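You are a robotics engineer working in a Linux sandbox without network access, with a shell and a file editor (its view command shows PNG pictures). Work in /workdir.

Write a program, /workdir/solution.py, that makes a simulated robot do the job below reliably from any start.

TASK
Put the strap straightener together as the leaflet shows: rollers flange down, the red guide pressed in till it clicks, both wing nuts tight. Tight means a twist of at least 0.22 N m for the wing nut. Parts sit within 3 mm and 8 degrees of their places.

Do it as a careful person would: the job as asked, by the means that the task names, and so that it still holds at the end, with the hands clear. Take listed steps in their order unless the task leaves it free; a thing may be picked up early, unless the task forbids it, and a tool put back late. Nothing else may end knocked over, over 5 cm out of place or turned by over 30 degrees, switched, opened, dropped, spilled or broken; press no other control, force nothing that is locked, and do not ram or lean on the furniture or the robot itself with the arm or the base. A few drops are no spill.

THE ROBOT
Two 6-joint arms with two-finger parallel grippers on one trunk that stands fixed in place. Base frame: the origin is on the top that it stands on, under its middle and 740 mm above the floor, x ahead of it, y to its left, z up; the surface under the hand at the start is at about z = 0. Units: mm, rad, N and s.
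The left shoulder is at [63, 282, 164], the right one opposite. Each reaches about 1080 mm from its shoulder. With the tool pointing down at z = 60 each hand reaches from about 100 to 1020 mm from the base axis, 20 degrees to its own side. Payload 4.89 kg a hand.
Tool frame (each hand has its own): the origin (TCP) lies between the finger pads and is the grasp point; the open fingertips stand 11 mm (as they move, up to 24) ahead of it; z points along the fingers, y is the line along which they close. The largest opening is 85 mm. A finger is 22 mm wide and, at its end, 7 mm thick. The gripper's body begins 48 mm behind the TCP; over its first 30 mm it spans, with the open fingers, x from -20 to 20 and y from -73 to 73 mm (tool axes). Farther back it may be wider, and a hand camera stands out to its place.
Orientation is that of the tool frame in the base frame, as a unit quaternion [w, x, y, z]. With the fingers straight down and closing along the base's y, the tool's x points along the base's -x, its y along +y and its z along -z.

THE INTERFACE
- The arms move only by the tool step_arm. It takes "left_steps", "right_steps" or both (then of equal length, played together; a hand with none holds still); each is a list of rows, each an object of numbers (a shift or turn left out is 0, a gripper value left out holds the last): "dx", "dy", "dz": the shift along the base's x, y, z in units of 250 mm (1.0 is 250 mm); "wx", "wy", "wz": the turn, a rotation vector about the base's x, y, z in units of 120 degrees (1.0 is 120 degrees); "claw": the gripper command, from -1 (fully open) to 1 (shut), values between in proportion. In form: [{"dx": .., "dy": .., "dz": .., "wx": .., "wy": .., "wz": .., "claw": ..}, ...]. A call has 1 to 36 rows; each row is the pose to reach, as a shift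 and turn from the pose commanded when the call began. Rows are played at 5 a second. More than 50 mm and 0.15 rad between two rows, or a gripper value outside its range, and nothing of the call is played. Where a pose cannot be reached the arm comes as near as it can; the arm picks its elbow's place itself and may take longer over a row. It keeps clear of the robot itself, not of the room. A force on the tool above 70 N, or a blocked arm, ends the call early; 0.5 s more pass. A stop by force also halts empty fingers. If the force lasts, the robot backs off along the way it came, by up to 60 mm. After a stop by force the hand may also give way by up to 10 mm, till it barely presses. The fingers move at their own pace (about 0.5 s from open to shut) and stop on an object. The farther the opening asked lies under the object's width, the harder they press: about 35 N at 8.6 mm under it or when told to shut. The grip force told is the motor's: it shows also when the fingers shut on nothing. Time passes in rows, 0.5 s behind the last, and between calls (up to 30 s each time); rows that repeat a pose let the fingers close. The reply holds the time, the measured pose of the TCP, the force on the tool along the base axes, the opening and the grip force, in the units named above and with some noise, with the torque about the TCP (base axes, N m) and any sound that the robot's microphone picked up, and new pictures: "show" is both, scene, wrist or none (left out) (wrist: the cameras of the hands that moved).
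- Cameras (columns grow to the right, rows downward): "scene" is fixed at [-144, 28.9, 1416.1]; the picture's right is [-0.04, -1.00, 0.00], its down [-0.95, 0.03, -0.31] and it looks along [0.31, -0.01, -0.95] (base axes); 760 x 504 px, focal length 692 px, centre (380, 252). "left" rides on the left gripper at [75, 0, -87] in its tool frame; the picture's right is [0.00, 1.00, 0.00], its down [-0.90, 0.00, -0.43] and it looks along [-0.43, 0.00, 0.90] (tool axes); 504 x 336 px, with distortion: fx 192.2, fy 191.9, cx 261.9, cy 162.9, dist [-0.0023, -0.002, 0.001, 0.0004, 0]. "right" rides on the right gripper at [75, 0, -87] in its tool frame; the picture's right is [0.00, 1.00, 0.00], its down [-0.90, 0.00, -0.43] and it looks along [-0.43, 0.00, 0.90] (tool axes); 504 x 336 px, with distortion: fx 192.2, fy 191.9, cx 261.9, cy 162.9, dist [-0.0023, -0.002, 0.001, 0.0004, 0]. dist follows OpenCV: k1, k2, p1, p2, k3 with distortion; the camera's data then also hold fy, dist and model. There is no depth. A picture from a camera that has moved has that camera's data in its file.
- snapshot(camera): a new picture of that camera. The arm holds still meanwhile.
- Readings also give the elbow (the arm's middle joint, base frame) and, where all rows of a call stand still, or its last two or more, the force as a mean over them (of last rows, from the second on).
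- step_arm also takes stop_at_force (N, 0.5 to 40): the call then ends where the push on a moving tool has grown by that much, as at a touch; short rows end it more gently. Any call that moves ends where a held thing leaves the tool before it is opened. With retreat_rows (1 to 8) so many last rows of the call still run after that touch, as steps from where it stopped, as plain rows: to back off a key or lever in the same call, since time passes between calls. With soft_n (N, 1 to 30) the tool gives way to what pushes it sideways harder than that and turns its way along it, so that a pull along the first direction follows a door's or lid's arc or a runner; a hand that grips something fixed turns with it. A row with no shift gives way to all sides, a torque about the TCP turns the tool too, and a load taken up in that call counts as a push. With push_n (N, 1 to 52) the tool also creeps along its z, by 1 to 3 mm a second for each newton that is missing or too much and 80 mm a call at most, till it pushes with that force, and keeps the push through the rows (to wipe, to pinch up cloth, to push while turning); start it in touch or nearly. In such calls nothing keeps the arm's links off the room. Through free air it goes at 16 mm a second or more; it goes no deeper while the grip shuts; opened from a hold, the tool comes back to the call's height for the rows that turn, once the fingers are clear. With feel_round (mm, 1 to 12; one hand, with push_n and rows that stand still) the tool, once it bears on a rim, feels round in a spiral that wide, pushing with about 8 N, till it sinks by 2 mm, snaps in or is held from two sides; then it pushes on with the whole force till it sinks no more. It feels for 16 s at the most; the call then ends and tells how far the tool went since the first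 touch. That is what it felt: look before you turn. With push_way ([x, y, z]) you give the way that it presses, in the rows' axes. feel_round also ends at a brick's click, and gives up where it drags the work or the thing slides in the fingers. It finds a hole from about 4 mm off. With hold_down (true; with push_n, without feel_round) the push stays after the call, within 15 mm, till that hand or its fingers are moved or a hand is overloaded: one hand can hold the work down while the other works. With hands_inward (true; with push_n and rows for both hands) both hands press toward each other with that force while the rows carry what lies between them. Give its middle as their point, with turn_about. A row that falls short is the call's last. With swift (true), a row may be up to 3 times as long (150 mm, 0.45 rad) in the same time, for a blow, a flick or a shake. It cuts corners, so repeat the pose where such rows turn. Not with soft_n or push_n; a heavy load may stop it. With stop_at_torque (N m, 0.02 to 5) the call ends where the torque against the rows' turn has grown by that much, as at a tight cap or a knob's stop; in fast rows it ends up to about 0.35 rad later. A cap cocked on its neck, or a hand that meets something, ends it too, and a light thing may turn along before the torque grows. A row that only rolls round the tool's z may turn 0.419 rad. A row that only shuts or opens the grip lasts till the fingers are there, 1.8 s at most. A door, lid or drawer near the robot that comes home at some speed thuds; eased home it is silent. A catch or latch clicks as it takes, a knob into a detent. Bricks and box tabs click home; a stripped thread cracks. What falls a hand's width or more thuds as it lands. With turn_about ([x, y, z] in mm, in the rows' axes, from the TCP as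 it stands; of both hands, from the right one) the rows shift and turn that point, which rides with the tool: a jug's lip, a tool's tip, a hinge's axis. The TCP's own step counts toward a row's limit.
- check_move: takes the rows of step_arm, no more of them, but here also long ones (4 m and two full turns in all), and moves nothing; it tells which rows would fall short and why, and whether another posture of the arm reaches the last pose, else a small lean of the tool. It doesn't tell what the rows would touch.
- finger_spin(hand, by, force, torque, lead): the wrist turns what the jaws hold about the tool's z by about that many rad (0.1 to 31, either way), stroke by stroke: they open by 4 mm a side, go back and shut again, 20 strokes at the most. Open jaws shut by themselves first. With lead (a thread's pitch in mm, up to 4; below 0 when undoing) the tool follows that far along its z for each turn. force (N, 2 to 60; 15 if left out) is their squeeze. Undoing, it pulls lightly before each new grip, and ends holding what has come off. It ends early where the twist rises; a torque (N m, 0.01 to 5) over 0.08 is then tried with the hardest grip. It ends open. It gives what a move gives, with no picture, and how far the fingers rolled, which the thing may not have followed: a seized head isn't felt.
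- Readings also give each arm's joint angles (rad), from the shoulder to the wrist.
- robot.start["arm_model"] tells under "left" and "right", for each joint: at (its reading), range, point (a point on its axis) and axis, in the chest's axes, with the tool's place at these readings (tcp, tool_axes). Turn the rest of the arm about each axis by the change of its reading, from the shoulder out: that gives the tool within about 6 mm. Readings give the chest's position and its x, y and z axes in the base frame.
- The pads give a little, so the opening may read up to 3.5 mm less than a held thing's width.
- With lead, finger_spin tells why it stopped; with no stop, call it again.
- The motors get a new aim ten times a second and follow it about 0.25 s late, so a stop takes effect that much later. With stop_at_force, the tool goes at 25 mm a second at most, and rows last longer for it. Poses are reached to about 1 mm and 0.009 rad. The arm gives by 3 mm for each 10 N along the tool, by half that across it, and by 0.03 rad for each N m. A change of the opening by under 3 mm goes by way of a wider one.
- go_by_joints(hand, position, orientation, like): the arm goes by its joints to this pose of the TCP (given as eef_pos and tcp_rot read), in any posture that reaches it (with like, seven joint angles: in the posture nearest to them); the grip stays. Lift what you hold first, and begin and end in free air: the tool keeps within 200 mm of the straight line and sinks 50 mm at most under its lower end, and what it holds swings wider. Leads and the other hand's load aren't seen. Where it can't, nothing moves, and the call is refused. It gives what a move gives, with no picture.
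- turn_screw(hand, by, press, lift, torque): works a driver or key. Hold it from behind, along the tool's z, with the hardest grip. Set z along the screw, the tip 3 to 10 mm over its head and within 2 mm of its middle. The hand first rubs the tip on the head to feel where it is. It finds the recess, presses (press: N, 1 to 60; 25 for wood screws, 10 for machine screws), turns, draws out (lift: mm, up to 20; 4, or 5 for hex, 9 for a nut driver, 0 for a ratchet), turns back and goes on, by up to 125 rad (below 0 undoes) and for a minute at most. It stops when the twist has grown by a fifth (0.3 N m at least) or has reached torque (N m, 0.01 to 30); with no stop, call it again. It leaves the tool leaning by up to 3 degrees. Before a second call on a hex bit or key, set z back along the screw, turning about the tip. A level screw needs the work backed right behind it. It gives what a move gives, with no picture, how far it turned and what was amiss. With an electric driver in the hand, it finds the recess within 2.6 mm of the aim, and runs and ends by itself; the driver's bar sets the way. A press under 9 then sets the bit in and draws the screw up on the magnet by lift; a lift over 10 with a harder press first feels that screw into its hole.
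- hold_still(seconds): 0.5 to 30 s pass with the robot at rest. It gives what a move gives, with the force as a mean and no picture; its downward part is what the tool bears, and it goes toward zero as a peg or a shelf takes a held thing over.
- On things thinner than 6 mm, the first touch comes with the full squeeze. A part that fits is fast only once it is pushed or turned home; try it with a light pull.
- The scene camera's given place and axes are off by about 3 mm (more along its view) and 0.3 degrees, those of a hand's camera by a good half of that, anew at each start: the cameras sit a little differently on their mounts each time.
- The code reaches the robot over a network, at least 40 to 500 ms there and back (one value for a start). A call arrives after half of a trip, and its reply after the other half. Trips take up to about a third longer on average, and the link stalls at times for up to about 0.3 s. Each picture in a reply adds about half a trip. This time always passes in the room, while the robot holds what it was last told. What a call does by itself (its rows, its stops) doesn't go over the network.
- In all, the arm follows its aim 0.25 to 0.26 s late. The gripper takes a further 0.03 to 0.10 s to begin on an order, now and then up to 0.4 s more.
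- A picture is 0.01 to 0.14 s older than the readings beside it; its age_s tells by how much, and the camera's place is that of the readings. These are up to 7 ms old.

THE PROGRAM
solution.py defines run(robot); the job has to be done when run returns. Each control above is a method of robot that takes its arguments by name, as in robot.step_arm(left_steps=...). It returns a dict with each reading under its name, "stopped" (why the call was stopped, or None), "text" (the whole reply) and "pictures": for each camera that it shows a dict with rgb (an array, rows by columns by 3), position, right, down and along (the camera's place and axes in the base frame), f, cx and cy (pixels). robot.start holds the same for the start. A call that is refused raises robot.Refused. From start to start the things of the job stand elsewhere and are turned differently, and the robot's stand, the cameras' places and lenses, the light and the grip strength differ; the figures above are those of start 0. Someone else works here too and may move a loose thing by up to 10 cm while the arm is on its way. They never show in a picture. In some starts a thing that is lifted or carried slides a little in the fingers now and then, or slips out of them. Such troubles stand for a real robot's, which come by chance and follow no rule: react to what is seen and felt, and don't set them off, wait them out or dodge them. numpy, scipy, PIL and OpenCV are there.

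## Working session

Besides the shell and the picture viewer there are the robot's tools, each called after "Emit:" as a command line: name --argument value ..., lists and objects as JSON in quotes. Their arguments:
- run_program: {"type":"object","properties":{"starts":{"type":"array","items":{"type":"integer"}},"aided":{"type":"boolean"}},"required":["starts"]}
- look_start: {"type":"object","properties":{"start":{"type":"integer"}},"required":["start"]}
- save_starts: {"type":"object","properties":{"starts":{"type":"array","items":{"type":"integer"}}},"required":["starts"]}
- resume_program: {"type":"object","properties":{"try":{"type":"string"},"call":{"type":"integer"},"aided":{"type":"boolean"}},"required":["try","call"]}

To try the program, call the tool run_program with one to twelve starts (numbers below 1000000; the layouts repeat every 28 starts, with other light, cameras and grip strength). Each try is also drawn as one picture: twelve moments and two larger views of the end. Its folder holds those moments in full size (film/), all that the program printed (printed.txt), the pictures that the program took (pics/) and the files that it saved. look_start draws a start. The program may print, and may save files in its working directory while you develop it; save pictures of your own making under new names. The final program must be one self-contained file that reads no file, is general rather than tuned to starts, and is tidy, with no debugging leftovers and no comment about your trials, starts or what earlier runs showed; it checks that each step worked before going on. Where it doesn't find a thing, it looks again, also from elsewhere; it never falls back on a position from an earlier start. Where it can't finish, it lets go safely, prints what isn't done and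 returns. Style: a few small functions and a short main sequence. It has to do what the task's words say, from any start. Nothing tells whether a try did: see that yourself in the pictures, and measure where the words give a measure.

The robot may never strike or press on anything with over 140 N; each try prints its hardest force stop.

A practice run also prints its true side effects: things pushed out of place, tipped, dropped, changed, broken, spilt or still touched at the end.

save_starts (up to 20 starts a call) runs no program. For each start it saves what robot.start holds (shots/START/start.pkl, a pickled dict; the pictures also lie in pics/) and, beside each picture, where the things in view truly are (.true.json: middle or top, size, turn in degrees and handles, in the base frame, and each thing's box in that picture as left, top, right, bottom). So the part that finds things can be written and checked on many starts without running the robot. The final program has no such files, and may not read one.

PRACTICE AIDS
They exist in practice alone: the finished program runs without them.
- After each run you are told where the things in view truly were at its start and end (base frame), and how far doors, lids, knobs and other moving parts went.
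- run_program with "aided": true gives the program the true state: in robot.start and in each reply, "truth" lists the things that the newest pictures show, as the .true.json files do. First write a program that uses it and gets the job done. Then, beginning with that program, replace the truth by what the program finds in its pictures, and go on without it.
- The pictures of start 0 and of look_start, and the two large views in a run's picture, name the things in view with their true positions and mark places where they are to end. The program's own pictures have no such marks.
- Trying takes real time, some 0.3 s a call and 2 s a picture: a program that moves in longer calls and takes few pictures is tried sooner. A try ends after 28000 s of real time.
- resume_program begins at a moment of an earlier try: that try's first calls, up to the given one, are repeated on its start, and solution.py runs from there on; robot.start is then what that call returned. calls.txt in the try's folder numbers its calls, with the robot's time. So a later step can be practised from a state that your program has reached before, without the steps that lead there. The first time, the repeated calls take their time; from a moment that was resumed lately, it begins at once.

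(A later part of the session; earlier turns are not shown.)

```bash
cd /workdir; cat src/a_head.py src/b_arm.py
```

```text
"""Assembles the strap straightener.

A pose is [x, y, z, yaw, tilt] in the robot's base frame: a turn about the vertical, then one about the
line along which the fingers close.  Lengths are in mm.
"""
from copy import copy
from dataclasses import dataclass, replace
from functools import lru_cache
from itertools import product

import cv2
import numpy as np
from scipy.optimize import minimize
from scipy.spatial.transform import Rotation

QUARTER = np.pi / 2
DECK = 18    # height of the base and of the axles' holder


class Trouble(Exception):
    """A step did not work."""


# ---------------------------------------------------------------- the kit

def disc(radius, bottom, top, x=0, y=0):
    return x, y, 0, 0, radius, bottom, top


def block(length, width, bottom, top, x=0, y=0):
    return x, y, length / 2, width / 2, 0, bottom, top


@dataclass(eq=False)
class Kind:
    """A part, described about its middle."""
    name: str
    colour: str
    solids: list            # discs and blocks
    rests: list = ()        # height, tilt and spin in which it can lie; the first is upright
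    grips: dict = None      # spin -> width between the fingers
    bite: float = 0         # height of the fingertips on the part
    turns: int = 24         # number of yaws in which it is alike
    holes: list = ()
    faces: list = None      # polished steel shows its own colour on these upward faces only


@dataclass(eq=False)
class Thing:
    kind: Kind
    pose: np.ndarray
    spin: float = 0         # turn about its own z
    floor: float = 0        # height of what it lies on
    score: float = 0

    @property
    def upright(self):
        return abs(self.pose[4]) < 0.6

    @property
    def lying(self):
        return abs(np.sin(self.pose[4])) > 0.56


@dataclass(eq=False)
class Seat:
    kind: Kind
    at: tuple               # the part's middle, from the middle hole of the base
    depth: float            # how far the part sinks on its way in
    plain: float = 1        # the match at which a look alone proves that the part is home
    visited: bool = False
    filled: bool = False

    def on(self, base):
        """The part as it sits here."""
        return Thing(self.kind, np.r_[to_world(base.pose, self.at), base.pose[3:]], floor=DECK)


PINS = [(-56, 0), (-28, 27), (0, 0), (28, 27), (56, 0)]
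STUDS = [(-88, 32.5), (88, 32.5)]
BASE = Kind('base', 'blue', [block(255, 80, 0, 18, -12.5, 13.5)], [(0, 0, 0)], turns=1,
            holes=[disc(4.2, 18, 18, *p) for p in PINS] + [block(8.7, 15.5, 18, 18, -124, 13.5)])
POSTS = Kind('studs', 'grey', [disc(4, 18, 60, *p) for p in STUDS])
FEET = Kind('robot', 'grey', [disc(55, 0, 900), disc(85, 0, 240, 60, 420), disc(85, 0, 240, 60, -420)])
AXLE = Kind('axle', 'grey', [disc(4, -23, 23)], [(10, 0, 0), (4, QUARTER, 0)], {0: 8}, 2, faces=[disc(3.8, 22, 23)])
ORANGE, WHITE = (Kind(name, colour, [disc(16, -10.5, 10.5), disc(17.8, -10.5, -8)],
                      [(10.5, 0, 0), (16.7, QUARTER + 0.1, 0), (10.5, np.pi, 0)], {0: 32}, -2.5,
                      holes=[disc(4.3, z, z) for z in (10.5, -10.5)])
                 for name, colour in (('orange roller', 'orange'), ('white roller', 'grey')))
SPACER = Kind('spacer', 'brass', [disc(8, -11, 11)], [(11, 0, 0), (8, QUARTER, 0)], {0: 16}, -3,
              holes=[disc(4.3, z, z) for z in (11, -11)])
GUIDE = Kind('guide', 'red', [block(14, 22, -7, 5), block(7.5, 14, -16.5, -7), *(block(14, 10, 5, 16, 0, y) for y in (6, -6))],
             [(16.5, 0, 0), (7, QUARTER, 0), (11, QUARTER, QUARTER)], {0: 22, QUARTER: 14}, -1.5, 2,
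             holes=[block(13, 2, 16, 16)])
COVER = Kind('cover', 'grey', [block(204, 55, -3, 3)], [(17, 0, 0), (3, 0, 0)], {0: 55, np.pi: 55}, -9, 1,
             holes=[disc(4.5, 3, 3, u, v - 16) for u, v in PINS + STUDS])
NUT = Kind('wing nut', 'grey', [disc(7.5, -10, 0), block(3.5, 12, -6, 10, 0, 13), block(3.5, 12, -6, 10, 0, -13)],
           [(10, 0, 0), (7.5, QUARTER, 0)], {0: 38, QUARTER: 15}, -8, 2, holes=[disc(4, 0, 0)],
           faces=[disc(7.5, 0, 0), block(3.5, 7, 10, 10, 0, 15.5), block(3.5, 7, 10, 10, 0, -15.5)])
PARTS = [COVER, ORANGE, WHITE, GUIDE, SPACER, NUT, AXLE]


def leaflet():
    """The seats in the order of the leaflet."""
    return ([Seat(AXLE, (u, v, 30), 11, 0.48) for u, v in PINS]
            + [Seat(ORANGE if v else WHITE, (u, v, 28.5), 35, 0.42) for u, v in PINS]
            + [Seat(SPACER, (u, v, 29), 42, 0.15) for u, v in STUDS]
            + [Seat(GUIDE, (-124, 13.5, 25), 9.5), Seat(COVER, (0, 16, 43), 20, 0.58)]
            + [Seat(NUT, (u, v, 64), 6) for u, v in STUDS])


# ---------------------------------------------------------------- geometry

def wrap(angle):
    return (angle + np.pi) % (2 * np.pi) - np.pi


def axes(pose, spin=0):
    """The axes of a part or a hand as columns; a hand's z points back along its fingers."""
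    c, s, ct, st = np.cos(pose[3]), np.sin(pose[3]), np.cos(pose[4]), np.sin(pose[4])
    result = np.array([[c * ct, -s, -c * st], [s * ct, c, -s * st], [st, 0, ct]])
    return result @ axes([0, 0, 0, spin, 0]) if spin else result


def to_world(pose, points, spin=0):
    return pose[:3] + np.asarray(points) @ axes(pose, spin).T


def to_local(pose, points, spin=0):
    return (points - pose[:3]) @ axes(pose, spin)


def raised(pose, height):
    return pose + [0, 0, height, 0, 0]


def backed(pose, distance):
    """The hand's pose, drawn back along its fingers."""
    return np.r_[to_world(pose, [0, 0, distance]), pose[3:]]


@lru_cache(None)
def corners(solids):
    """Points round the lower and upper edge of each solid."""
    angle = (np.arange(20) + 0.5) * np.pi / 10
    way = np.c_[np.cos(angle), np.sin(angle)]
    return np.array([[(*point, z) for point in [x, y] + np.sign(way) * [dx, dy] + radius * way for z in ends]
                     for x, y, dx, dy, radius, *ends in solids])


def gap(thing, points):
    """The distance from each point to the thing."""
    p = to_local(thing.pose, points, thing.spin)[..., None, :]
    s = np.array(thing.kind.solids)
    sideways = np.linalg.norm(np.maximum(abs(p[..., :2] - s[:, :2]) - s[:, 2:4], 0), axis=-1) - s[:, 4]
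    return np.maximum(sideways, np.maximum(s[:, 5] - p[..., 2], p[..., 2] - s[:, 6])).min(-1)


def finger_reach(opening):
    return np.interp(opening, [20, 30, 45, 60, 85], [24.3, 23.7, 21.9, 19, 10.9])


def hand_points(opening):
    """Points on the fingers, the gripper's body, its camera and the wrist, in the hand's axes."""
    inside = [(up, back) for up in range(0, 45, 11) for back in (0, 7.5)]
    half = [(x, opening / 2 + back, up - finger_reach(opening)) for x in (-11, -4, 4, 11)
            for up, back in (*inside, (31, 16), (40, 25), (48, 33), (60, 42))]
    half += [(x, y, z) for x in (-24, 24) for y in (20, 45, 68 + opening / 8) for z in (48, 78)]
    half += [(x, 25, z) for x, z in ((-98, 74), (-75, 84), (-110, 100), (-90, 125))]
    half += [(r * np.cos(a), r * np.sin(a), z) for a in np.linspace(0.3, 2.84, 5)
             for r, z in ((48, 100), (52, 150), (62, 220))]
    return np.vstack([half, np.array(half) * [1, -1, 1]])


def with_margin(hand):
    """The hand's points, moved outward and up or down by a margin that grows behind the fingers."""
    share = np.clip(hand[:, 2:] / 48, 0, 1)
    outward = hand * [1, 1, 0] / np.linalg.norm(hand[:, :2], axis=1, keepdims=True)
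    return np.array([hand + share * (30 * outward + [0, 0, up]) for up in (-25, 0, 25)])

# ---------------------------------------------------------------- the arms

TRAVEL, CARRY = 200, 125    # height of the tool when empty and when it holds a part


class Arm:
    def __init__(self, robot, name):
        self.robot, self.name = robot, name
        self.side = 1 if name == 'left' else -1
        self.foot = np.array(robot.start['arm_model'][name]['point'][0][:2])
        self.mount = np.zeros(3)    # correction of the camera's place, in the hand's axes
        self.calibrated = self.parked = False
        self.read(robot.start)

    def read(self, reply):
        w, x, y, z = reply[self.name + '_tcp_rot']
        joints = reply[self.name + '_joint angles']
        self.axes = Rotation.from_quat([x, y, z, w]).as_matrix() * [-1, 1, -1]
        self.bearing = -self.side * joints[0]
        wound = self.side * (joints[6] - joints[0])
        yaw = wound + wrap(np.arctan2(-self.axes[0, 1], self.axes[1, 1]) - wound)
        self.pose = np.r_[reply[self.name + '_eef_pos'], yaw, np.arctan2(self.axes[2, 0], self.axes[2, 2])]
        self.opening = reply[self.name + '_width']
        return reply

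    def step(self, rows, **options):
        return self.read(self.robot.step_arm(**{self.name + '_steps': rows}, **options))

    def rows(self, poses):
        turns = Rotation.from_matrix([axes(p) @ self.axes.T for p in poses]).as_rotvec()
        for before, turn in zip(turns, turns[1:]):
            if np.linalg.norm(turn - before) > np.pi:   # the turn goes on beyond half a circle
                turn *= 1 - 2 * np.pi / np.linalg.norm(turn)
        rows = np.hstack([(np.array(poses)[:, :3] - self.pose[:3]) / 250, turns / np.radians(120)])
        return [dict(zip(('dx', 'dy', 'dz', 'wx', 'wy', 'wz'), row)) for row in rows.tolist()]

    def path(self, waypoints, stride=40):
        poses = [self.pose]
        for end in waypoints:
            change = end - poses[-1]
            count = int(max(np.linalg.norm(change[:3]) / stride, np.linalg.norm(change[3:]) / 0.125)) + 1
            poses += list(np.linspace(poses[-1], end, count + 1)[1:])
        return poses[1:]

    def can(self, waypoints):
        poses = self.path(waypoints)
        rows = self.rows(poses[::-1][::len(poses) // 30 + 2][::-1])
        try:
            return 'every row is in reach' in self.robot.check_move(**{self.name + '_steps': rows})['text']
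        except self.robot.Refused:
            return False

    def go(self, *waypoints, stride=40, exact=False, slack=0, **options):
        """Moves through the waypoints and eases into the last one.  Tells if it was stopped within slack of that."""
        *poses, last = [self.pose] + self.path(waypoints, stride)
        back = poses[-1] - last
        size = np.linalg.norm(back[:3]) + 1e-6
        tail = ((.5, 12), (.3, 3), (.2, .8), (.15, .45), (.1, .3), (.05, .15), (0, 0)) if exact else ((.3, 10), (0, 0))
        poses = poses[1:] + [last + back * min(share, left / size) for share, left in tail]
        for first in range(0, len(poses), 36):
            batch = poses[first:first + 36]
            reply = self.step(self.rows(batch), **options)
            if reply['stopped'] and np.linalg.norm(self.pose[:3] - last[:3]) < slack:
                return True
            if reply['stopped'] or np.linalg.norm(self.pose[:3] - batch[-1][:3]) > 12:
                raise Trouble(reply['stopped'] or 'the arm fell short')
        return False

    def settle(self, pose, within):
        """Goes to a pose nearby and corrects the last millimetres."""
        for _ in range(4):
            self.go(pose, stride=20, exact=True)
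            error = pose - self.pose
            if np.linalg.norm(error[:2]) < within and abs(error[2]) < 2.5 and np.linalg.norm(error[3:]) < within / 100:
                return

    def above(self, height):
        """The pose at this height: straight up or, where the arm is in its own way, back along the fingers."""
        lift = max(0, height - self.pose[2])
        up = raised(self.pose, lift)
        return up if lift < 5 or abs(self.pose[4]) < 0.3 or self.can([up]) else backed(self.pose, lift / np.cos(self.pose[4]))

    def rise(self, height):
        """Goes up, slowly at first."""
        self.go(raised(self.pose, 7), raised(self.pose, 16), self.above(max(self.pose[2] + 28, height)), stride=30)

    def grip(self, opening):
        """Sets the fingers and gives the opening that they end at."""
        self.step([{'claw': float(np.clip(1 - opening / 42.5, -1, 1))}])
        return self.opening

    def roll(self, yaw, opening, pace, sink=0, **options):
        """Sets the fingers, then rolls the upright hand to this yaw.  Tells if a rising torque stopped it."""
        angles = np.linspace(0, yaw - self.pose[3], int(abs(yaw - self.pose[3]) / pace) + 2)
        rows = [dict(zip(('wx', 'wy', 'wz'), (self.axes[:, 2] * angle / np.radians(120)).tolist()), dz=-sink / 250)
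                for angle in angles]
        stopped = self.step([{'claw': 1 - opening / 42.5}] * 2 + rows, **options)['stopped']
        if stopped and 'torque grew' not in stopped:
            raise Trouble(stopped)
        return bool(stopped)

    def twist(self):
        """The torque with which the hand is screwing something down."""
        return np.median([self.robot.hold_still(seconds=0.5)[self.name + '_torque'][2] for _ in range(3)])

    def press(self, force, radius):
        """Presses down, feeling round for a hole.  Gives what was felt and heard."""
        reply = self.step([{'dx': 0}] * 4, push_n=force, feel_round=radius, push_way=[0, 0, -1])
        if 'left the tool' in reply['text']:
            raise Trouble(reply['stopped'])
        return reply['text']

    def wrist(self, pose):
        """The distance from the arm's foot to the wrist, and the arm's bearing, at this pose."""
        x, y = to_world(pose, [0, 0, 242])[:2] - self.foot
        radius = np.hypot(x, y)
        return radius, np.arctan2(y, x) + self.side * np.arcsin(min(1, 134 / radius))

    def unwound(self, pose):
        """The same pose with the yaw that the last joint can take."""
        bearing = self.wrist(pose)[1]
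        return np.r_[pose[:3], bearing + wrap(pose[3] - bearing), pose[4]]

    def strain(self, pose):
        """How awkward the pose is for this arm."""
        radius, bearing = self.wrist(pose)
        height = pose[2] + 242 * np.cos(pose[4]) - max(0, np.linalg.norm(pose[:2] - self.foot) - radius) / 2
        return ((max(0, 310 - radius) / 25) ** 2 + (max(0, radius - 780) / 30) ** 2
                + (max(0, 190 - height) / 10) ** 2 + 30 * pose[4] ** 2
                + 40 * max(0, abs(wrap(pose[3] - bearing)) - 2.3) ** 2 + 0.2 * abs(wrap(pose[3] - bearing)))

    def ring(self, bearing, radius, height):
        """The pose of the arm stretched out by this radius at this bearing."""
        c, s = np.cos(bearing), np.sin(bearing)
        return np.r_[self.foot + radius * np.array([c, s]) + 134 * self.side * np.array([s, -c]), height, bearing, 0]

    def route(self, poses, height):
        """Waypoints up, over and on through the poses, or None if they are out of reach."""
        turn = self.unwound(poses[-1]) - poses[-1]
        poses = [pose + turn for pose in poses]
        up, over = self.above(height), raised(poses[0], max(0, height - poses[0][2]))
        if np.linalg.norm(over - up) < 40 and np.linalg.norm(over[3:] - up[3:]) < 0.3:
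            return poses if self.can(poses) else None
        bend = self.ring((self.bearing + self.wrist(over)[1]) / 2, 330, max(up[2], over[2]))
        bend[3:] = (up[3:] + over[3:]) / 2
        return next((way for way in ([up, over, *poses], [up, bend, over, *poses]) if self.can(way)), None)

    def travel(self, poses, height=TRAVEL):
        way = self.route(poses, height)
        if way is None:
            raise Trouble('out of reach')
        self.go(*way)

    def swing(self, bearing):
        return [self.ring(b, 200, 715) for b in np.linspace(self.bearing, bearing, 7)]

    def park(self):
        """Stands the arm upright and turns its shoulder away from the work."""
        if not self.parked:
            self.travel([self.ring(-0.3 * self.side, 330, 400)])
            self.go(*self.swing(-2.1 * self.side))
            self.parked = True

    def unpark(self):
        if self.parked:
            self.go(*self.swing(-0.3 * self.side), self.ring(-0.3 * self.side, 330, 400))
            self.parked = False
```

```bash
cd /workdir; cat src/c_see.py
```

```text
# ---------------------------------------------------------------- seeing

TINTS = {   # log(red / green) and log(blue / green), with the picture balanced on the table
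    'table': [(-0.2, -0.24)], 'grey': [(0.02, -0.11)], 'blue': [(-0.24, 0.18)], 'wood': [(0.2, -0.4), (0.03, -0.34)],
    'orange': [(0.52, -0.5), (0.6, -0.9)], 'red': [(0.9, -0.15)], 'brass': [(0.15, -0.72), (0.05, -1.2), (0.3, -1.1)]}


def colour_maps(rgb):
    """For each colour, how much each pixel is of it, from 0 to 1."""
    rgb = rgb.astype(np.float32) + 4
    tint = np.log(rgb[..., ::2] / rgb[..., 1:2])
    off = np.linalg.norm(tint - TINTS['table'][0], axis=-1)
    table = off <= max(0.13, np.percentile(off, 1))
    tint += TINTS['table'][0] - np.median(tint[table], axis=0)
    light = rgb.max(-1) / np.median(rgb[..., 1][table])
    lit = np.clip(5 * (light - 0.3), 0, 1)
    away = {name: np.min([np.linalg.norm(tint - np.float32(t), axis=-1) for t in tints], axis=0)
            for name, tints in TINTS.items()}
    around = cv2.morphologyEx(light, cv2.MORPH_CLOSE, np.ones((21, 21)))
    maps = {'hole': np.clip(2.8 * (0.92 - light / around), 0, 1)}
    for name, own in away.items():
        other = np.min([d for n, d in away.items() if n != name], axis=0)
        maps[name] = np.clip(0.5 + (other - own) / (other + own), 0, 1) * (lit if name == 'grey' else 1)
    # Against the table, a blurred edge lies where a part's redness has dropped to a half.
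    redness = np.maximum(rgb[..., 1] * (np.exp(tint[..., 0] - TINTS['table'][0][0]) - 1), 0)
    share = redness / (cv2.dilate(redness, np.ones((5, 5))) + 1)
    rim = cv2.dilate(np.uint8(maps['table'] > 0.7), np.ones((5, 5))) > 0
    for name in ('grey', 'orange', 'red', 'brass'):
        maps[name] = np.where(rim, share * cv2.dilate(maps[name], np.ones((3, 3))), maps[name])
    return maps


class View:
    """A picture from a hand's camera."""

    def __init__(self, picture, arm):
        self.arm, self.hand_axes, self.place = arm, arm.axes, np.array(picture['position'])
        self.axes = np.array([picture[k] for k in ('right', 'down', 'along')]).T
        self.lens = np.array([[picture['f'], 0, picture['cx']], [0, picture.get('fy', picture['f']), picture['cy']], [0, 0, 1]])
        rgb = cv2.undistort(picture['rgb'], self.lens, np.array(picture.get('dist', [0.0] * 5)))
        self.maps = colour_maps(rgb)
        self.valid = cv2.erode(np.float32(rgb.any(-1)), np.ones((3, 3)), borderValue=0)
        tips = [(x, y * (arm.opening / 2 - 1), -finger_reach(arm.opening) - 2) for x, y in ((-12, 0), (11, -1), (11, 1))]
        (_, row), *sides = self.project(arm.pose[:3] + np.array(tips) @ arm.axes.T).round().astype(int)
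        left, right = sorted(side[0] for side in sides)
        self.valid[row:, :left] = self.valid[row:, right:] = self.valid[row + 80:] = 0
        self.table = cv2.erode(cv2.medianBlur(np.uint8(self.maps['table'] > 0.7), 3), np.ones((3, 3)), borderValue=0)
        bare = self.maps['table'] > 0.66
        self.grounds = bare, ~bare & (self.maps['table'] + np.maximum(self.maps['wood'], self.maps['blue']) > 0.66)

    @property
    def position(self):
        return self.place + self.hand_axes @ self.arm.mount

    def project(self, points):
        p = (points - self.position) @ (self.axes @ self.lens.T)
        return p[..., :2] / np.maximum(p[..., 2:], 5)

    def on_level(self, pixel, height):
        """Where the ray through the pixel comes to this height."""
        ray = self.axes @ np.linalg.solve(self.lens, [*pixel, 1])
        return self.position + ray * (height - self.position[2]) / min(ray[2], -1e-3)

    def sees_through(self, points):
        """Which of the points have the bare table behind them."""
        pixels = np.clip(self.project(points).round(), 0, np.array(self.table.shape[::-1]) - 1).astype(int)
        return self.table[pixels[..., 1], pixels[..., 0]] > 0

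    def draw(self, thing, solids, holes=()):
        """A window round the thing and the share of each pixel in it that the solids cover."""
        shapes = self.project(to_world(thing.pose, corners((*solids, *holes)), thing.spin))
        low, high = (np.clip(p, 0, self.valid.shape[::-1]).astype(int)
                     for p in (shapes.min((0, 1)) - 6, shapes.max((0, 1)) + 7))
        size = np.maximum(high - low, 0)
        if size.min() < 1:
            return np.s_[:1, :1], np.zeros((1, 1), np.float32)
        fine = np.zeros(size[::-1] * 4, np.uint8)
        for i, shape in enumerate((shapes - low) * 4 + 1.5):
            cv2.fillConvexPoly(fine, cv2.convexHull(np.int32(np.clip(shape, -2e4, 2e4) * 8)), 255 * (i < len(solids)), shift=3)
        cover = cv2.resize(fine, tuple(size), interpolation=cv2.INTER_AREA) / np.float32(255)
        return np.s_[low[1]:high[1], low[0]:high[0]], cover

    def without(self, things):
        """The same view with these things blanked out."""
        view = copy(self)
        view.valid = self.valid.copy()
        for thing in things:
            window, cover = self.draw(thing, thing.kind.solids)
            view.valid[window] *= cv2.dilate(cover, np.ones((3, 3))) == 0
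        return view

    def surround(self, thing):
        """The shares of the band round the thing's outline that are table, and wood or base."""
        window, cover = self.draw(thing, thing.kind.solids)
        inner, outer = (cv2.dilate(cover, np.ones((n, n))) > 0 for n in (5, 13))
        band = (outer & ~inner) * self.valid[window]
        size = max(band.sum(), min(0.8 * (outer & ~inner).sum(), 500), 80)
        return np.array([(band * ground[window]).sum() for ground in self.grounds]) / size

    def contrast(self, thing):
        """The contrast found along the thing's outline and holes, and the contrast that there should be."""
        kind = thing.kind
        eye = to_local(thing.pose, self.position, thing.spin)
        holes = [hole for hole in kind.holes if np.copysign(1, hole[6]) * eye[2] > 0.3 * np.linalg.norm(eye)]
        marks = [(kind.colour, kind.faces, holes) if thing.upright and kind.faces else (kind.colour, kind.solids, ())]
        sums = np.zeros(2)
        for colour, solids, holes in marks + [('hole', holes, ())] * bool(holes):
            window, cover = self.draw(thing, solids, holes)
            valid = self.valid[window]
            weight = (cover * cv2.blur(valid, (9, 9)) - cv2.blur(cover * valid, (9, 9))) * valid
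            sums += (weight * (self.maps[colour][window] - 0.5)).sum(), (weight * (cover - 0.5)).sum()
        return sums


def match(thing, views, doubt=2):
    """How well the thing shows in the views, 1 at best.  Doubt counts against small or hidden things."""
    found, due = sum((view.contrast(thing) for view in views), np.zeros(2))
    return found / (due + doubt)


def climb(score, start, steps, precision=0.03):
    """Looks for the highest score near the start, along the entries that have a step.  Gives the place and the score."""
    ways = np.diag(steps)[np.nonzero(steps)]
    simplex = np.vstack([np.zeros(len(ways)), np.eye(len(ways))]) - 0.2
    best = minimize(lambda x: -score(start + x @ ways), simplex[0], method='Nelder-Mead',
                    options=dict(initial_simplex=simplex, xatol=precision, fatol=1))
    return start + best.x @ ways, -best.fun


def fit(thing, views, precision=0.03, pull=0):
    """The thing, shifted and turned to where it matches the views best.  Pull holds it near where it is."""
    reach = np.abs(corners(tuple(thing.kind.solids))).max()
    steps = np.array([3, 3, 0, 3 / reach if thing.lying or thing.kind.turns <= 2 else 0, 0])

    def score(pose):
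        return match(replace(thing, pose=pose), views) - pull * np.linalg.norm((pose - thing.pose)[:4] * [1, 1, 0, reach])
    pose, best = climb(score, thing.pose, steps, precision)
    return replace(thing, pose=pose, score=best)


def patches(colour, view):
    """The middle and the area in the picture, and the direction on the table, of each patch of this colour."""
    mask = cv2.morphologyEx(np.uint8(view.maps[colour] * view.valid > 0.55), cv2.MORPH_CLOSE, np.ones((2, 2)))
    _, labels, stats, middles = cv2.connectedComponentsWithStats(mask)
    for index in np.flatnonzero(stats[1:, 4] >= 5) + 1:
        along = np.linalg.eigh(np.cov(np.nonzero(labels == index)[::-1]))[1][:, 1]
        x, y, _ = view.on_level(middles[index] + along, 0) - view.on_level(middles[index], 0)
        yield middles[index], stats[index, 4], np.arctan2(y, x)


def possible(thing):
    """An axle stands only in a hole, and nothing behind the robot counts."""
    return thing.pose[0] > -50 and (thing.kind is not AXLE or thing.lying or thing.floor == DECK)


def guesses(kind, view, middle, area, direction):
    """The ways in which a part of this kind could lie where the patch is."""
    for floor in (0, DECK):
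        for height, tilt, spin in kind.rests:
            faces = kind.faces if kind.faces and not tilt else None
            place = view.on_level(middle, floor + height + (faces[0][6] if faces else 0))[:2]
            thing = Thing(kind, np.r_[place, floor + height, direction, tilt], spin, floor)
            if np.linalg.norm(place - view.place[:2]) > 150 + 0.85 * view.place[2] or not possible(thing):
                continue
            if not 0.3 < area / (view.draw(thing, faces or kind.solids)[1].sum() + 1) < 2:
                continue
            if kind.turns == 1:     # a long part, which may be only half in the picture
                poses = [np.r_[to_world(thing.pose, [shift, 0, 0]), direction + turn, 0]
                         for shift in range(-64, 65, 8) for turn in (0, np.pi)]
            else:
                poses = [thing.pose + [0, 0, 0, k * np.pi / 12, 0] for k in range(24 if thing.lying else 24 // kind.turns)]
            yield from sorted((replace(thing, pose=pose) for pose in poses), key=lambda t: -match(t, [view]))[:2 + 2 * (kind.turns == 1)]


def stands_free(thing, view):
    table, stand = view.surround(thing)
    return table + stand > 0.83 and (stand if thing.floor else table) > 0.3


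def likelihood(thing):
    """Parts mostly stand upright on the table, and axles in their holder."""
    usual = thing.kind.rests[0][0] + DECK * (thing.kind is AXLE)
    return (1 if thing.upright else 0.92) * (1 if abs(thing.pose[2] - usual) < 8 else 0.93)


def candidates(kinds, view):
    """The best ways to explain each patch in the view."""
    for kind in kinds:
        for patch in patches(kind.colour, view):
            ways = [fit(way, [view], 0.2) for way in guesses(kind, view, *patch) if view.surround(way).sum() > 0.5]
            ways = [way for way in ways if way.score > 0.3 and stands_free(way, view)]
            yield from (way for way in ways if way.score > 0.8 * max(w.score for w in ways))


def showing(thing, views):
    return [view for view in views if view.surround(thing).sum() > 0.5]


def detect(kinds, views, known=()):
    """The things of these kinds that the views agree on."""
    ways = [*known, *(way for view in views for way in candidates(kinds, view))]
    ways = [fit(way, clear, 0.1) for way in ways if (clear := showing(way, views))]
    things = []
    for thing in sorted(ways, key=lambda way: -match(way, showing(way, views), 12) * likelihood(way)):
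        if match(thing, showing(thing, views)) > 0.35 and all(gap(other, thing.pose[:3]) > 5 for other in things):
            things.append(thing)
            views = [view.without([thing]) for view in views]
    return things
```

```bash
cd /workdir; cat src/c_bench.py
```

```text
# ---------------------------------------------------------------- what is where

class Bench:
    """The arms, and all that their cameras have shown."""

    def __init__(self, robot):
        self.robot, self.seats = robot, leaflet()
        self.arms = Arm(robot, 'left'), Arm(robot, 'right')
        self.arm, self.base = self.arms[0], None
        self.things, self.overviews, self.misses = [], [], []

    def use(self, arm):
        for other in self.arms:
            if other is not arm:
                other.park()
        arm.unpark()
        self.arm = arm

    def mounted(self, base=None):
        base = base or self.base
        return [Thing(POSTS, base.pose)] + [seat.on(base) for seat in self.seats if seat.filled]

    def middle(self):
        return to_world(self.base.pose, [*BASE.solids[0][:2], 0])

    def look(self):
        return View(self.robot.snapshot(camera=self.arm.name)['pictures'][self.arm.name], self.arm)

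    def looks(self, poses):
        """The views from those poses that are in reach."""
        for pose in poses:
            way = self.arm.route([np.array(pose, float)], max(pose[2], 170))
            if way:
                self.arm.go(*way)
                yield self.look()

    def find_base(self):
        for arm in sorted(self.arms, key=lambda arm: arm.parked):
            self.use(arm)
            for view in self.looks([330, arm.side * y, 400, -arm.side * QUARTER, 0] for y in (100, 500, 300, -100, 700)):
                self.overviews.append(view)
                for self.base in detect([BASE], [view]):
                    if self.calibrate() > 0.55:
                        return
        raise Trouble('the base is not to be seen')

    def calibrate(self):
        """Measures the base and the camera's place on the hand from several sides.  Gives how well they match."""
        arm, (x, y, _), yaw = self.arm, self.middle(), self.base.pose[3]
        turns = sorted(range(4), key=lambda k: arm.unwound(np.r_[x, y, 0, yaw + k * QUARTER, 0])[3])
        views = list(self.looks(np.r_[to_world(np.r_[x, y, 130 if k % 2 else 170, yaw + k * QUARTER, 0], [30, 0, 0]),
                                      yaw + k * QUARTER, 0] for k in turns))
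        arm.calibrated = True
        if not views:
            return 0
        turned = Thing(BASE, np.r_[2 * self.middle() - self.base.pose[:3], yaw + np.pi, 0])
        self.base = max((fit(base, views) for base in (self.base, turned)),
                        key=lambda base: base.score + sum(match(thing, views) for thing in self.mounted(base)))
        views = [view.without(self.mounted()) for view in views]

        def score(values):
            arm.mount[:] = values[5:]
            return match(Thing(BASE, values[:5]), views) - 2e-4 * values[5:] @ values[5:]
        values = np.r_[self.base.pose, arm.mount]
        for _ in range(2):
            values, best = climb(score, values, [2, 2, 0, 0.01, 0, *[2 * (len(views) > 1)] * 3])
        self.base.pose, arm.mount[:] = values[:5], values[5:] * (best > 0.55)
        return best

    def track_base(self, views, held=()):
        """Follows small shifts of the base.  Tells whether it is still there."""
        views = [view.without([*self.mounted(), *held]) for view in views]
        base = fit(self.base, views, pull=0.03)
        found, due = sum((view.contrast(base) for view in views), np.zeros(2))
        if base.score > 0.45 and due > 120:
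            self.base = base
        return due < 120 or found > 0.3 * due

    def update(self, views, kinds=PARTS):
        """Brings the list of loose parts up to date."""
        views = [view.without(self.mounted() + [t for t in self.things if t.kind not in kinds]) for view in views]
        found = detect(kinds, views, [t for t in self.things if t.kind in kinds])

        def outdated(thing):
            clear = [view for view in views if view.surround(thing).sum() > 0.83]
            return any(gap(new, thing.pose[:3]) < 5 for new in found) or (clear and match(thing, clear) < 0.25)
        self.things = found + [t for t in self.things if t.kind not in kinds or not outdated(t)]

    def keep(self, views):
        views = list(views)
        self.overviews += views
        del self.overviews[12:-16]
        self.update(views)

    def sweep(self, arm):
        """Looks along the table, on both sides of the base."""
        self.use(arm)
        ys = self.middle()[1] + arm.side * np.array([420, 250, 80, -90, -260])
        self.overviews += self.looks([[470, ys[1], 400, -arm.side * QUARTER, 0]])
        xs = np.maximum(290, arm.foot[0] + np.sqrt(np.maximum(0, 285 ** 2 - (ys - arm.foot[1]) ** 2)))
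        self.keep(self.looks([x, y, 220, -arm.side * QUARTER, 0] for x, y in zip(xs, ys)))

    def comb(self, arm):
        """Looks from other sides and nearer to the robot, where the arm may have hidden something."""
        self.use(arm)
        ys = self.middle()[1] + np.arange(-400, 401, 200)
        places = [(x, y, 220) for x, column in ((120, ys), (300, ys[::-1])) for y in column]
        self.keep(self.looks([*place, arm.wrist(np.r_[place, 0, 0])[1], 0] for place in places))

    def shows(self, seat, views):
        """How well a part shows in the seat."""
        others = [thing for thing in self.mounted() if gap(seat.on(self.base), thing.pose[:3]) > 0 or thing.kind is not seat.kind]
        return fit(seat.on(self.base), [view.without(others) for view in views], 0.1, pull=0.05).score

    def look_round(self, seat):
        """Looks at the place under the hand, at the base and at the seat, where something may have gone wrong."""
        arm, (x, y, _) = self.arm, self.middle()
        places = [(max(x, 230) + dx, y + arm.side * dy) for dx, dy in ((0, 100), (70, 0), (0, -100))]
        views = list(self.looks([arm.above(TRAVEL), *([*place, TRAVEL, -arm.side * QUARTER, 0] for place in places)]))
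        if not self.track_base(views):
            self.find_base()
            self.things = []
        elif seat.visited and seat.kind is not NUT:
            seat.filled = self.shows(seat, views) > (0.1 if seat.filled else seat.plain)
        self.keep(views)

    def failures(self, thing):
        """The grasps at this thing that came to nothing."""
        return [miss for miss in self.misses if np.linalg.norm(miss[:2] - thing.pose[:2]) < 12]

    def doubt(self, thing):
        """Parts of the kit lie near the base, mostly upright, and show well.  One that is on the base comes first."""
        return (np.linalg.norm(thing.pose[:3] - self.middle()) + 1500 * max(0, 0.66 - thing.score)
                + 150 * (len(self.failures(thing)) + (not thing.upright)) - 300 * (gap(self.base, thing.pose[:3] * [1, 1, 0]) <= 0))

    def find(self, kind):
        """The least doubtful loose part of this kind.  The more doubt there is, the longer it searches."""
        searches = [(search, arm) for arm in sorted(self.arms, key=lambda arm: arm.parked) for search in (self.sweep, self.comb)]
        for limit in (560, 600, 700, 750, 1000):
            parts = [t for t in self.things if t.kind is kind and self.doubt(t) < limit]
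            if parts:
                return min(parts, key=self.doubt)
            if searches:
                search, arm = searches.pop(0)
                search(arm)
        raise Trouble('the part is not to be seen')

    def refind(self, part):
        """The part as it shows from close by."""
        before = set(self.things)
        self.update([self.look()], [part.kind])
        near = [t for t in self.things if t not in before and np.linalg.norm(t.pose[:2] - part.pose[:2]) < 14]
        if not near:
            self.misses.append(np.r_[part.pose[:3], self.arm.pose[3:]])
            self.things = [t for t in self.things if t is not part]
            raise Trouble('the part is not where it was seen')
        return near[0]

    def seen_free(self, points):
        return np.any([view.sees_through(points) for view in self.overviews], axis=0)

    def crowding(self, poses, opening, part, at_base):
        """For each pose, how near the hand comes to other things or to space that was not seen to be free."""
        hand = hand_points(opening)
        points = np.array([to_world(pose, hand) for pose in poses])
        others = [t for t in self.things if t is not part] + [self.base, Thing(FEET, np.zeros(5))] + self.mounted()
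        gaps = np.array([gap(thing, points) for thing in others])
        nearest = np.vstack([gaps.min(-1), (points[..., 2] + 4 - 0.12 * hand[:, 2]).min(-1)])
        cost = 0.6 * (np.maximum(0, 7 - nearest) ** 2).sum(0) + 100 * (nearest < -2.5).any(0)
        if at_base:
            return cost
        margins = np.array([to_world(pose, with_margin(hand)) for pose in poses]).swapaxes(0, 1)
        free = self.seen_free(margins) | (self.seen_free(margins * [1, 1, 0.6]) & self.seen_free(margins * [1, 1, 0.3]))
        known = (np.minimum(gaps.min(0), gap(part, points)) < 22) | (gap(self.base, points * [1, 1, 0]) < 90)
        unseen = (~free & ~known & (hand[:, 2] <= 100)).sum((0, 2))
        return cost + 70 * np.tanh(unseen / 170 + (unseen / 55) ** 2)

    def free_spots(self, part):
        """Places with bare table all round, the nearest to the base first."""
        size = 40 + np.abs(corners(tuple(part.kind.solids))).max()
        ring = corners((disc(size / 2, 0, 0), disc(size, 0, 0))).reshape(-1, 3)
        others = [t for t in self.things if t is not part] + [self.base]
        spots = [np.r_[x, self.middle()[1] + y, 0] for x in range(200, 420, 30) for y in range(-420, 421, 30)]
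        spots = [spot for spot in spots if min(gap(thing, spot) for thing in others) > size
                 and self.seen_free(spot + ring).mean() > 0.85]
        return sorted(spots, key=lambda spot: np.linalg.norm(spot - self.middle()) + 2 * abs(spot[0] - 310))
```

```bash
cd /workdir; cat src/d_job.py
```

```text
# ---------------------------------------------------------------- choosing grasps

TILTS = np.arange(-5, 6) * np.pi / 16


@dataclass
class Move:
    """A way to take a part to its seat or, with no seat, to a better position on the table."""
    part: Thing
    seat: Seat
    width: float        # of the part between the fingers
    hold: np.ndarray    # the part's pose in the hand
    pick: tuple         # the hand's pose at the part
    place: tuple        # the hand's pose at the goal
    crowding: float


def facings(part, spin):
    """The yaws of a hand that grips the part at this spin, by the tilt that the part has as seen from that hand."""
    yaw, tilt = part.pose[3:]
    if part.lying:
        ways = (0, np.pi) if part.kind in (AXLE, SPACER) else (0,)     # these are alike at both ends
        return [(tilt, yaw + np.array(ways)), (-tilt, yaw + np.pi + np.array(ways))] if spin == part.spin else []
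    yaws = yaw - spin + np.arange(part.kind.turns) * 2 * np.pi / part.kind.turns
    return [(0, yaws)] if part.upright else [(np.pi, yaws), (-np.pi, yaws)]


def hand_on(part, yaw, lean, tilt, width):
    """The hand's pose that grips the part, whose tilt seen from the hand is lean."""
    bite = part.kind.bite + max(0, 11 * abs(np.sin(lean - tilt)) - 3)
    tips = to_world(np.r_[part.pose[:3], yaw, lean], [0, 0, bite if abs(lean) < 3 else -bite])
    tips[2] = max(tips[2], part.floor + 0.5 + 11 * abs(np.sin(tilt)))
    return backed(np.r_[tips, yaw, tilt], finger_reach(width))


def hand_for(goal, hold):
    """The hand's pose that brings the held part to the goal."""
    pose = goal - np.r_[0, 0, 0, hold[3:]]
    pose[:3] -= axes(pose) @ hold[:3]
    return pose


def seat_goals(bench, seat, spin):
    return [seat.on(bench.base).pose + [0, 0, 0, k * 2 * np.pi / seat.kind.turns - spin, 0] for k in range(seat.kind.turns)]


def table_goals(kind, spots, spin, lean):
    """A part is stood upright, one quarter turn at a time; an axle would not stand, and is laid down."""
    lay = kind is AXLE or abs(lean) > 3
    height, tilt, _ = next(rest for rest in kind.rests[1:] if rest[2] == spin) if lay else kind.rests[-(kind is COVER)]
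    return [np.r_[spot[:2], height, yaw, np.copysign(tilt, lean)] for spot in spots for yaw in np.arange(12) * np.pi / 6]


def moves(bench, part, seat):
    kind, spots = part.kind, None if seat else bench.free_spots(part)[:4]

    def roomy(poses, opening, failures=(), at_base=False):
        repeats = [sum(np.linalg.norm(wrap(pose - miss)[3:]) < 0.45 for miss in failures) for pose in poses]
        costs = bench.crowding(poses, opening, part, at_base) + 15 * np.array(repeats)
        return [(tuple(pose), cost) for pose, cost in zip(poses, costs) if cost < 100]

    for spin, width in kind.grips.items():
        for lean, yaws in facings(part, spin):
            goals = seat_goals(bench, seat, spin) if seat else table_goals(kind, spots, spin, lean)
            for tilt in TILTS if goals else ():
                if abs(tilt + goals[0][4] - lean) > 1.07 or (seat and kind is NUT and tilt):
                    continue
                picks = [hand_on(part, yaw, lean, tilt, width) for yaw in yaws]
                hold = np.r_[to_local(picks[0], part.pose[:3]), 0, lean - tilt]
                ends = product(roomy(picks, width + 14, bench.failures(part)),
                               roomy([hand_for(goal, hold) for goal in goals], width + 5, at_base=bool(seat)))
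                yield from (Move(part, seat, width, hold, pick, place, a + b) for (pick, a), (place, b) in ends)


def ranked(arms, options):
    """The moves with the arms that they may suit: the better ones first, but with few changes of arm."""
    strain = lru_cache(None)(lambda arm, pose: arm.strain(np.array(pose)))
    yaw = lru_cache(None)(lambda arm, pose: arm.unwound(np.array(pose))[3])

    def cost(arm, move):
        turning = abs(yaw(arm, move.pick) - arm.pose[3]) + abs(yaw(arm, move.place) - yaw(arm, move.pick))
        view = 20 * max(0, move.pick[4]) ** 2   # tilted this way, the camera sees the part at a glancing angle
        return move.crowding + strain(arm, move.pick) + strain(arm, move.place) + view + 0.3 * turning + 6 * arm.parked
    choices = [(cost(arm, move), arm, move) for move in options for arm in arms]
    return sorted((choice for choice in choices if choice[0] < 150), key=lambda c: (c[0] // 15, c[1].parked, c[0]))


def plan(bench, part, seat):
    """The best move that is in reach; the arm for it is made ready."""
    can_pick = lru_cache(None)(lambda arm, pose: arm.route([backed(np.array(pose), 70), np.array(pose)], TRAVEL))
    can_place = lru_cache(None)(lambda arm, pose: arm.route([raised(np.array(pose), 60), np.array(pose)], TRAVEL))
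    direct = part.upright or (part.kind is AXLE and not part.floor)
    for target in (seat, None) if direct else (None,):
        for _, arm, move in ranked(bench.arms, moves(bench, part, target)):
            bench.use(arm)
            if can_pick(arm, move.pick) and can_place(arm, move.place):
                return replace(move, pick=arm.unwound(np.array(move.pick)), place=np.array(move.place))
    bench.misses.append(part.pose)
    raise Trouble('no grasp is in reach')


# ---------------------------------------------------------------- the steps

AIMS = (0, 0), (0, 0), (2, 0), (-1, 1.7), (-1, -1.7)    # where to feel for a seat, one after the other
HUB = 73.5      # height of the tool with the fingertips round a nut, just clear of the cover
WOUND = 2.3     # how far the wrist turns either way
TIGHT = 0.36    # N m, with a margin for the noise of the reading


def approach(bench, part, seat, *distances):
    """Plans a move for the part and brings the open hand to these distances from it."""
    move = plan(bench, part, seat)
    if not bench.arm.calibrated:
        bench.calibrate()
    bench.arm.grip(move.width + 14)
    bench.arm.travel([backed(move.pick, distance) for distance in distances])
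    return move


def pick_up(bench, seat):
    """Finds a part for the seat, looks at it closely and lifts it."""
    part = bench.find(seat.kind)
    approach(bench, part, seat, 70)
    move = approach(bench, bench.refind(part), seat, 70, 27)
    arm, part = bench.arm, fit(move.part, [bench.look()], pull=0.01)
    bench.things.remove(move.part)
    bench.misses.append(np.r_[part.pose[:3], move.pick[3:]])
    if part.score < 0.25:
        raise Trouble('the part has gone')
    move.pick += part.pose - move.part.pose
    arm.settle(backed(move.pick, 27), 2.5)
    arm.go(move.pick, stride=9, exact=True, slack=3, stop_at_force=8)
    move.hold[:3] = to_local(arm.pose, part.pose[:3]) * [1, 0, 1]
    if abs(arm.grip(0) - move.width) > 4:
        raise Trouble('the fingers did not close on the part')
    arm.rise(CARRY)
    bench.misses.pop()
    return move


def set_down(arm, pose):
    """Lowers the held part till it touches."""
    arm.travel([raised(pose, 14)], CARRY)
    arm.go(raised(arm.unwound(pose), -2), stride=4, slack=16, stop_at_force=3)


def insert(bench, move):
    """Lowers the held part into its seat, feeling for it."""
    arm, seat = bench.arm, move.seat
    if seat.kind is NUT:    # with the wrist wound back for screwing
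        move.place[3] = arm.wrist(move.place)[1] + WOUND
    turn = move.place[3] - seat.on(bench.base).pose[3]
    arm.travel([np.r_[move.place[:2], CARRY, move.place[3:]]], CARRY)
    seat.visited = True
    for aim in AIMS:
        held = Thing(seat.kind, np.r_[to_world(arm.pose, move.hold[:3]), arm.pose[3], 0], -turn)
        if not bench.track_base([bench.look()], [held, replace(held, pose=raised(held.pose, -7))]):
            raise Trouble('the base is not where it was')
        seated = arm.unwound(hand_for(seat.on(bench.base).pose + [0, 0, 0, turn, 0], move.hold))
        arm.settle(seated + [*aim, seat.depth + 11, 0, 0], 1)
        told = arm.press(10, 4)
        short = arm.pose[2] - seated[2]
        home = short < max(4, seat.depth / 2) or (short < 9 and 'it sank' in told)
        if home and seat.kind is GUIDE:
            told += arm.press(25, 1)
            home = 'snap' in told or arm.pose[2] < seated[2] - 1
        if home:
            return
        arm.rise(CARRY)
    raise Trouble('the part does not go in')


def feel_for_nut(bench, seat):
    """Closes the fingers round the stud.  Tells whether a nut is on it."""
    arm, pose = bench.arm, np.r_[seat.on(bench.base).pose[:2], HUB, 0, 0]
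    pose[3] = arm.wrist(pose)[1] + WOUND
    arm.grip(52)
    arm.travel([raised(pose, 40)])
    seat.visited = not arm.go(pose, stride=9, exact=True, slack=45, stop_at_force=5) and arm.grip(0) > 12
    if not seat.visited:
        let_go(arm)
    return seat.visited


def tighten(arm):
    """Screws the held nut down by half turns.  The fingers grip across the hub, so that their edges bear on the wings."""
    for _ in range(20):
        stopped = arm.roll(max(arm.pose[3] - np.pi, arm.bearing - WOUND), 0, 0.16, stop_at_torque=0.25)
        by_the_tips = arm.opening > 33
        if arm.opening < 12:
            raise Trouble('the fingers have lost the nut')
        for _ in range(6 if stopped and not by_the_tips else 0):
            arm.roll(arm.pose[3] - 0.1, 0, 0.05)
            if arm.twist() > TIGHT and arm.opening > 12:
                return
        across = arm.pose[3] + QUARTER * by_the_tips
        arm.roll(across + (arm.bearing + WOUND + 0.3 - across) // np.pi * np.pi, 48, 0.4, sink=arm.pose[2] - HUB)
    raise Trouble('the nut does not come tight')


def let_go(arm):
    arm.grip(arm.opening + 5)
    if arm.pose[2] < CARRY - 5:
        arm.rise(CARRY)


def bring(bench, seat):
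    """Takes a part to the seat, or only to a better position on the table.  Tells whether it is in the seat."""
    move = pick_up(bench, seat)
    arm = bench.arm
    try:
        if move.seat:
            insert(bench, move)
        else:
            set_down(arm, move.place)
    except Trouble:
        if arm.opening > move.width - 4:
            arm.rise(CARRY)
            set_down(arm, move.pick)
        raise
    return bool(move.seat)


def mount(bench, seat):
    """One try at the seat.  Tells whether the part was both felt and seen to be home."""
    if not (seat.kind is NUT and seat.visited and feel_for_nut(bench, seat)) and not bring(bench, seat):
        return False
    if seat.kind is NUT:
        tighten(bench.arm)
    seat.filled = True
    let_go(bench.arm)
    views = [bench.look()]
    return bench.track_base(views) and (seat.kind is NUT or bench.shows(seat, views) > min(0.3, seat.plain))


def fill(bench, seat):
    for attempt in range(12):
        try:
            if attempt:
                let_go(bench.arm)
                bench.look_round(seat)
            if seat.filled or mount(bench, seat):
                return
        except (Trouble, bench.robot.Refused) as trouble:
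            print(f'{seat.kind.name}: {trouble}')


def run(robot):
    bench = Bench(robot)
    try:
        bench.find_base()
        bench.sweep(bench.arm)
        for seat in bench.seats:
            fill(bench, seat)
            if not seat.filled:
                break
        let_go(bench.arm)
        bench.arm.rise(170)
    except (Trouble, robot.Refused) as trouble:
        print(trouble)
    missing = [seat.kind.name for seat in bench.seats if not seat.filled]
    print('Not done: ' + ', '.join(missing) if missing else 'The straightener is put together.')
```

```bash
cd /workdir; cat src/z_dev.py src/t_drop.py; cat sub.py t25.py tr.py; nproc; df -h . | tail -1
```

```text
import pickle,sys,time
LOG=open('log.txt','w');DATA=[];CLOCK=[0];B=[]
def log(*a): print('%6.1f'%CLOCK[0],*a,file=LOG,flush=True)
def f1(a): return np.round(np.r_[a[:3],np.degrees(a[3:])],1).tolist()
def ds(t): return '%s(%.0f,%.0f,%.0f y%.0f t%.0f s%.0f) %.2f'%(t.kind.name[:3],*t.pose[:3],*np.degrees(t.pose[3:]),np.degrees(t.spin),t.score)
def caller():
    f=sys._getframe(2);out=[]
    while f:
        n=f.f_code.co_name
        if n not in ('run','_run','<module>','<lambda>','<genexpr>','<listcomp>','wrapped','fill','mount','bring','w') and f.f_code.co_filename.endswith('solution.py'): out.append(n)
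        f=f.f_back
    return '/'.join(out[::-1])
class Spy:
    def __init__(s,r): s.r=r;s.start=r.start;s.Refused=r.Refused;s.last={};s.checks=0
    def __getattr__(s,name):
        def wrapped(**k):
            o=getattr(s.r,name)(**k);CLOCK[0]=o.get('clock',CLOCK[0])
            if name=='check_move': s.checks+=1;return o
            if name=='snapshot':
                h=k['camera'];p=dict(o['pictures'][h]);p['rgb']=cv2.imencode('.png',p['rgb'])[1];b=B[0]
                DATA.append(dict(tag=caller(),hand=h,pic=p,truth=o.get('truth'),reply=s.last,clock=CLOCK[0],mount=b.arm.mount.copy(),base=b.base and b.base.pose.copy(),filled=[x.filled for x in b.seats]))
                held=[(t['name'],np.round(to_local(b.arm.pose,np.array(t['centre'])),1).tolist(),t['tilt']) for t in o.get('truth') or [] if np.linalg.norm(to_local(b.arm.pose,np.array(t['centre']))-[0,0,-20])<25]
                log('PIC',len(DATA)-1,caller(),f1(b.arm.pose),*held);return o
            s.last={a:b for a,b in o.items() if a!='pictures'}
            h=B[0].arm.name if name=='hold_still' else 'left' if 'left_steps' in k else 'right'
            opts={a:b for a,b in k.items() if not a.endswith('_steps') and a not in ('push_way','hand')}
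            extra=[l for l in o['text'].split('\n') if not l.startswith(('clock','left_','right_','chest','stopped in','stops so','hardest')) and 'joints allow' not in l]
            if o['stopped'] or extra or set(opts)-{'stop_at_force'} or 'pick_up/grip' in caller():
                log(h[0],caller(),opts,o[h+'_eef_pos'],'w',o[h+'_width'],'F',o[h+'_contact_force'],(o['stopped'] or '').replace('the commanded pose is now the measured one',''),*extra,'T',o[h+'_torque'])
            return o
        return wrapped
def spy(owner,name,after):
    f=getattr(owner,name) if owner else globals()[name]
    def w(*a,**k): r=f(*a,**k);after(r,*a);return r
    setattr(owner,name,w) if owner else globals().update({name:w})
spy(Bench,'__init__',lambda r,b,*a:B.append(b))
spy(Trouble,'__init__',lambda r,t,*a:log('TROUBLE',caller(),*a))
def _p(m,b,part,seat): log('PLAN',ds(part),b.arm.name,'seat' if m.seat else 'RELAY',f1(m.pick),f1(m.place),'w',m.width,'crowd %.0f'%m.crowding,'checks',b.robot.checks);b.robot.checks=0
spy(None,'plan',_p)
spy(Bench,'calibrate',lambda r,b:log('CALIB',b.arm.name,round(r,2),b.arm.mount.round(1),f1(b.base.pose)))
spy(Bench,'track_base',lambda r,b,*a:log('TRACK',r,round(b.base.score,2),f1(b.base.pose)))
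spy(Bench,'shows',lambda r,b,s,v:log('SHOWS',s.kind.name,len(v),round(r,2)))
spy(Bench,'keep',lambda r,b,*a:log('THINGS',*[ds(t) for t in b.things]))
spy(None,'fit',lambda r,t,*a:caller()=='pick_up' and log('FINE',ds(r),np.round(r.pose-t.pose,2)[[0,1,3]]))
_run=run
def run(robot):
    try: _run(Spy(robot))
    finally: pickle.dump(DATA,open('data.pkl','wb'));log('END cpu %.0f'%time.process_time())

_insert=insert;_done=set();_rng=[]
GROUPS=[(1,3,4,12),(5,7,8,9),(10,11,13),(2,6,14,15)]
def insert(bench,move):
    if not _rng:
        _rng.append(np.random.default_rng(int(abs(bench.robot.start['left_eef_pos'][0]*1000+bench.base.pose[0]*977))));_rng.append(GROUPS[_rng[0].integers(len(GROUPS))]);log('GROUP',_rng[1])
    rng,group=_rng;k=bench.seats.index(move.seat);arm=bench.arm
    if k in group and k not in _done:
        _done.add(k);mode=rng.random()
        if move.seat.kind is NUT: move.place[3]=arm.wrist(move.place)[1]+WOUND
        goal=arm.unwound(np.r_[move.place[:2]+rng.normal(0,1.5,2),CARRY,move.place[3:]])
        if mode<.25: goal=arm.unwound(arm.pose+(goal-arm.pose)*rng.random())
        else:
            move.seat.visited=True
            if mode>.65: goal[2]=rng.uniform(move.place[2]+move.seat.depth+8,CARRY)
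        arm.travel([goal],CARRY);arm.grip(arm.opening+6);arm.grip(0)
        raise Trouble('DROPPED %s %d at %s'%(move.seat.kind.name,k,f1(goal)))
    _insert(bench,move)
def sub(p,*pairs):
    p='/workdir/src/'+p+'.py';s=open(p).read()
    for a,b in zip(pairs[::2],pairs[1::2]):
        assert s.count(a)==1,(p,a,s.count(a))
        s=s.replace(a,b)
    open(p,'w').write(s)
from off import *
import sys
D=ds.load(sys.argv[1]);ims=[]
for i in eval(sys.argv[2]):
    d=D[i];v=mkview(d);I=overlay(v,[],1)
    I=cv2.resize(d['pic']['rgb'][40:300,110:410,::-1],None,fx=1.7,fy=1.7,interpolation=cv2.INTER_CUBIC);cv2.putText(I,str(i),(5,20),0,.7,(0,255,255),2);ims.append(I)
while len(ims)%3: ims.append(ims[0]*0)
cv2.imwrite('v/a.png',np.vstack([np.hstack(ims[i:i+3]) for i in range(0,len(ims),3)]))
import pickle,sys
D=pickle.load(open(f'runs/{sys.argv[1]}/data.pkl','rb'))
names=sys.argv[3:] 
for i in eval(sys.argv[2]):
    d=D[i]; print(i,round(d['clock']),'; '.join('%s %s t%s y%s'%(t['name'][:8],[int(c) for c in t['centre']],t.get('tilt'),t.get('yaw')) for t in d['truth'] or [] if any(n in t['name'] for n in names)))
2
/dev/vda        252G  2.2G   80G   3% /
```

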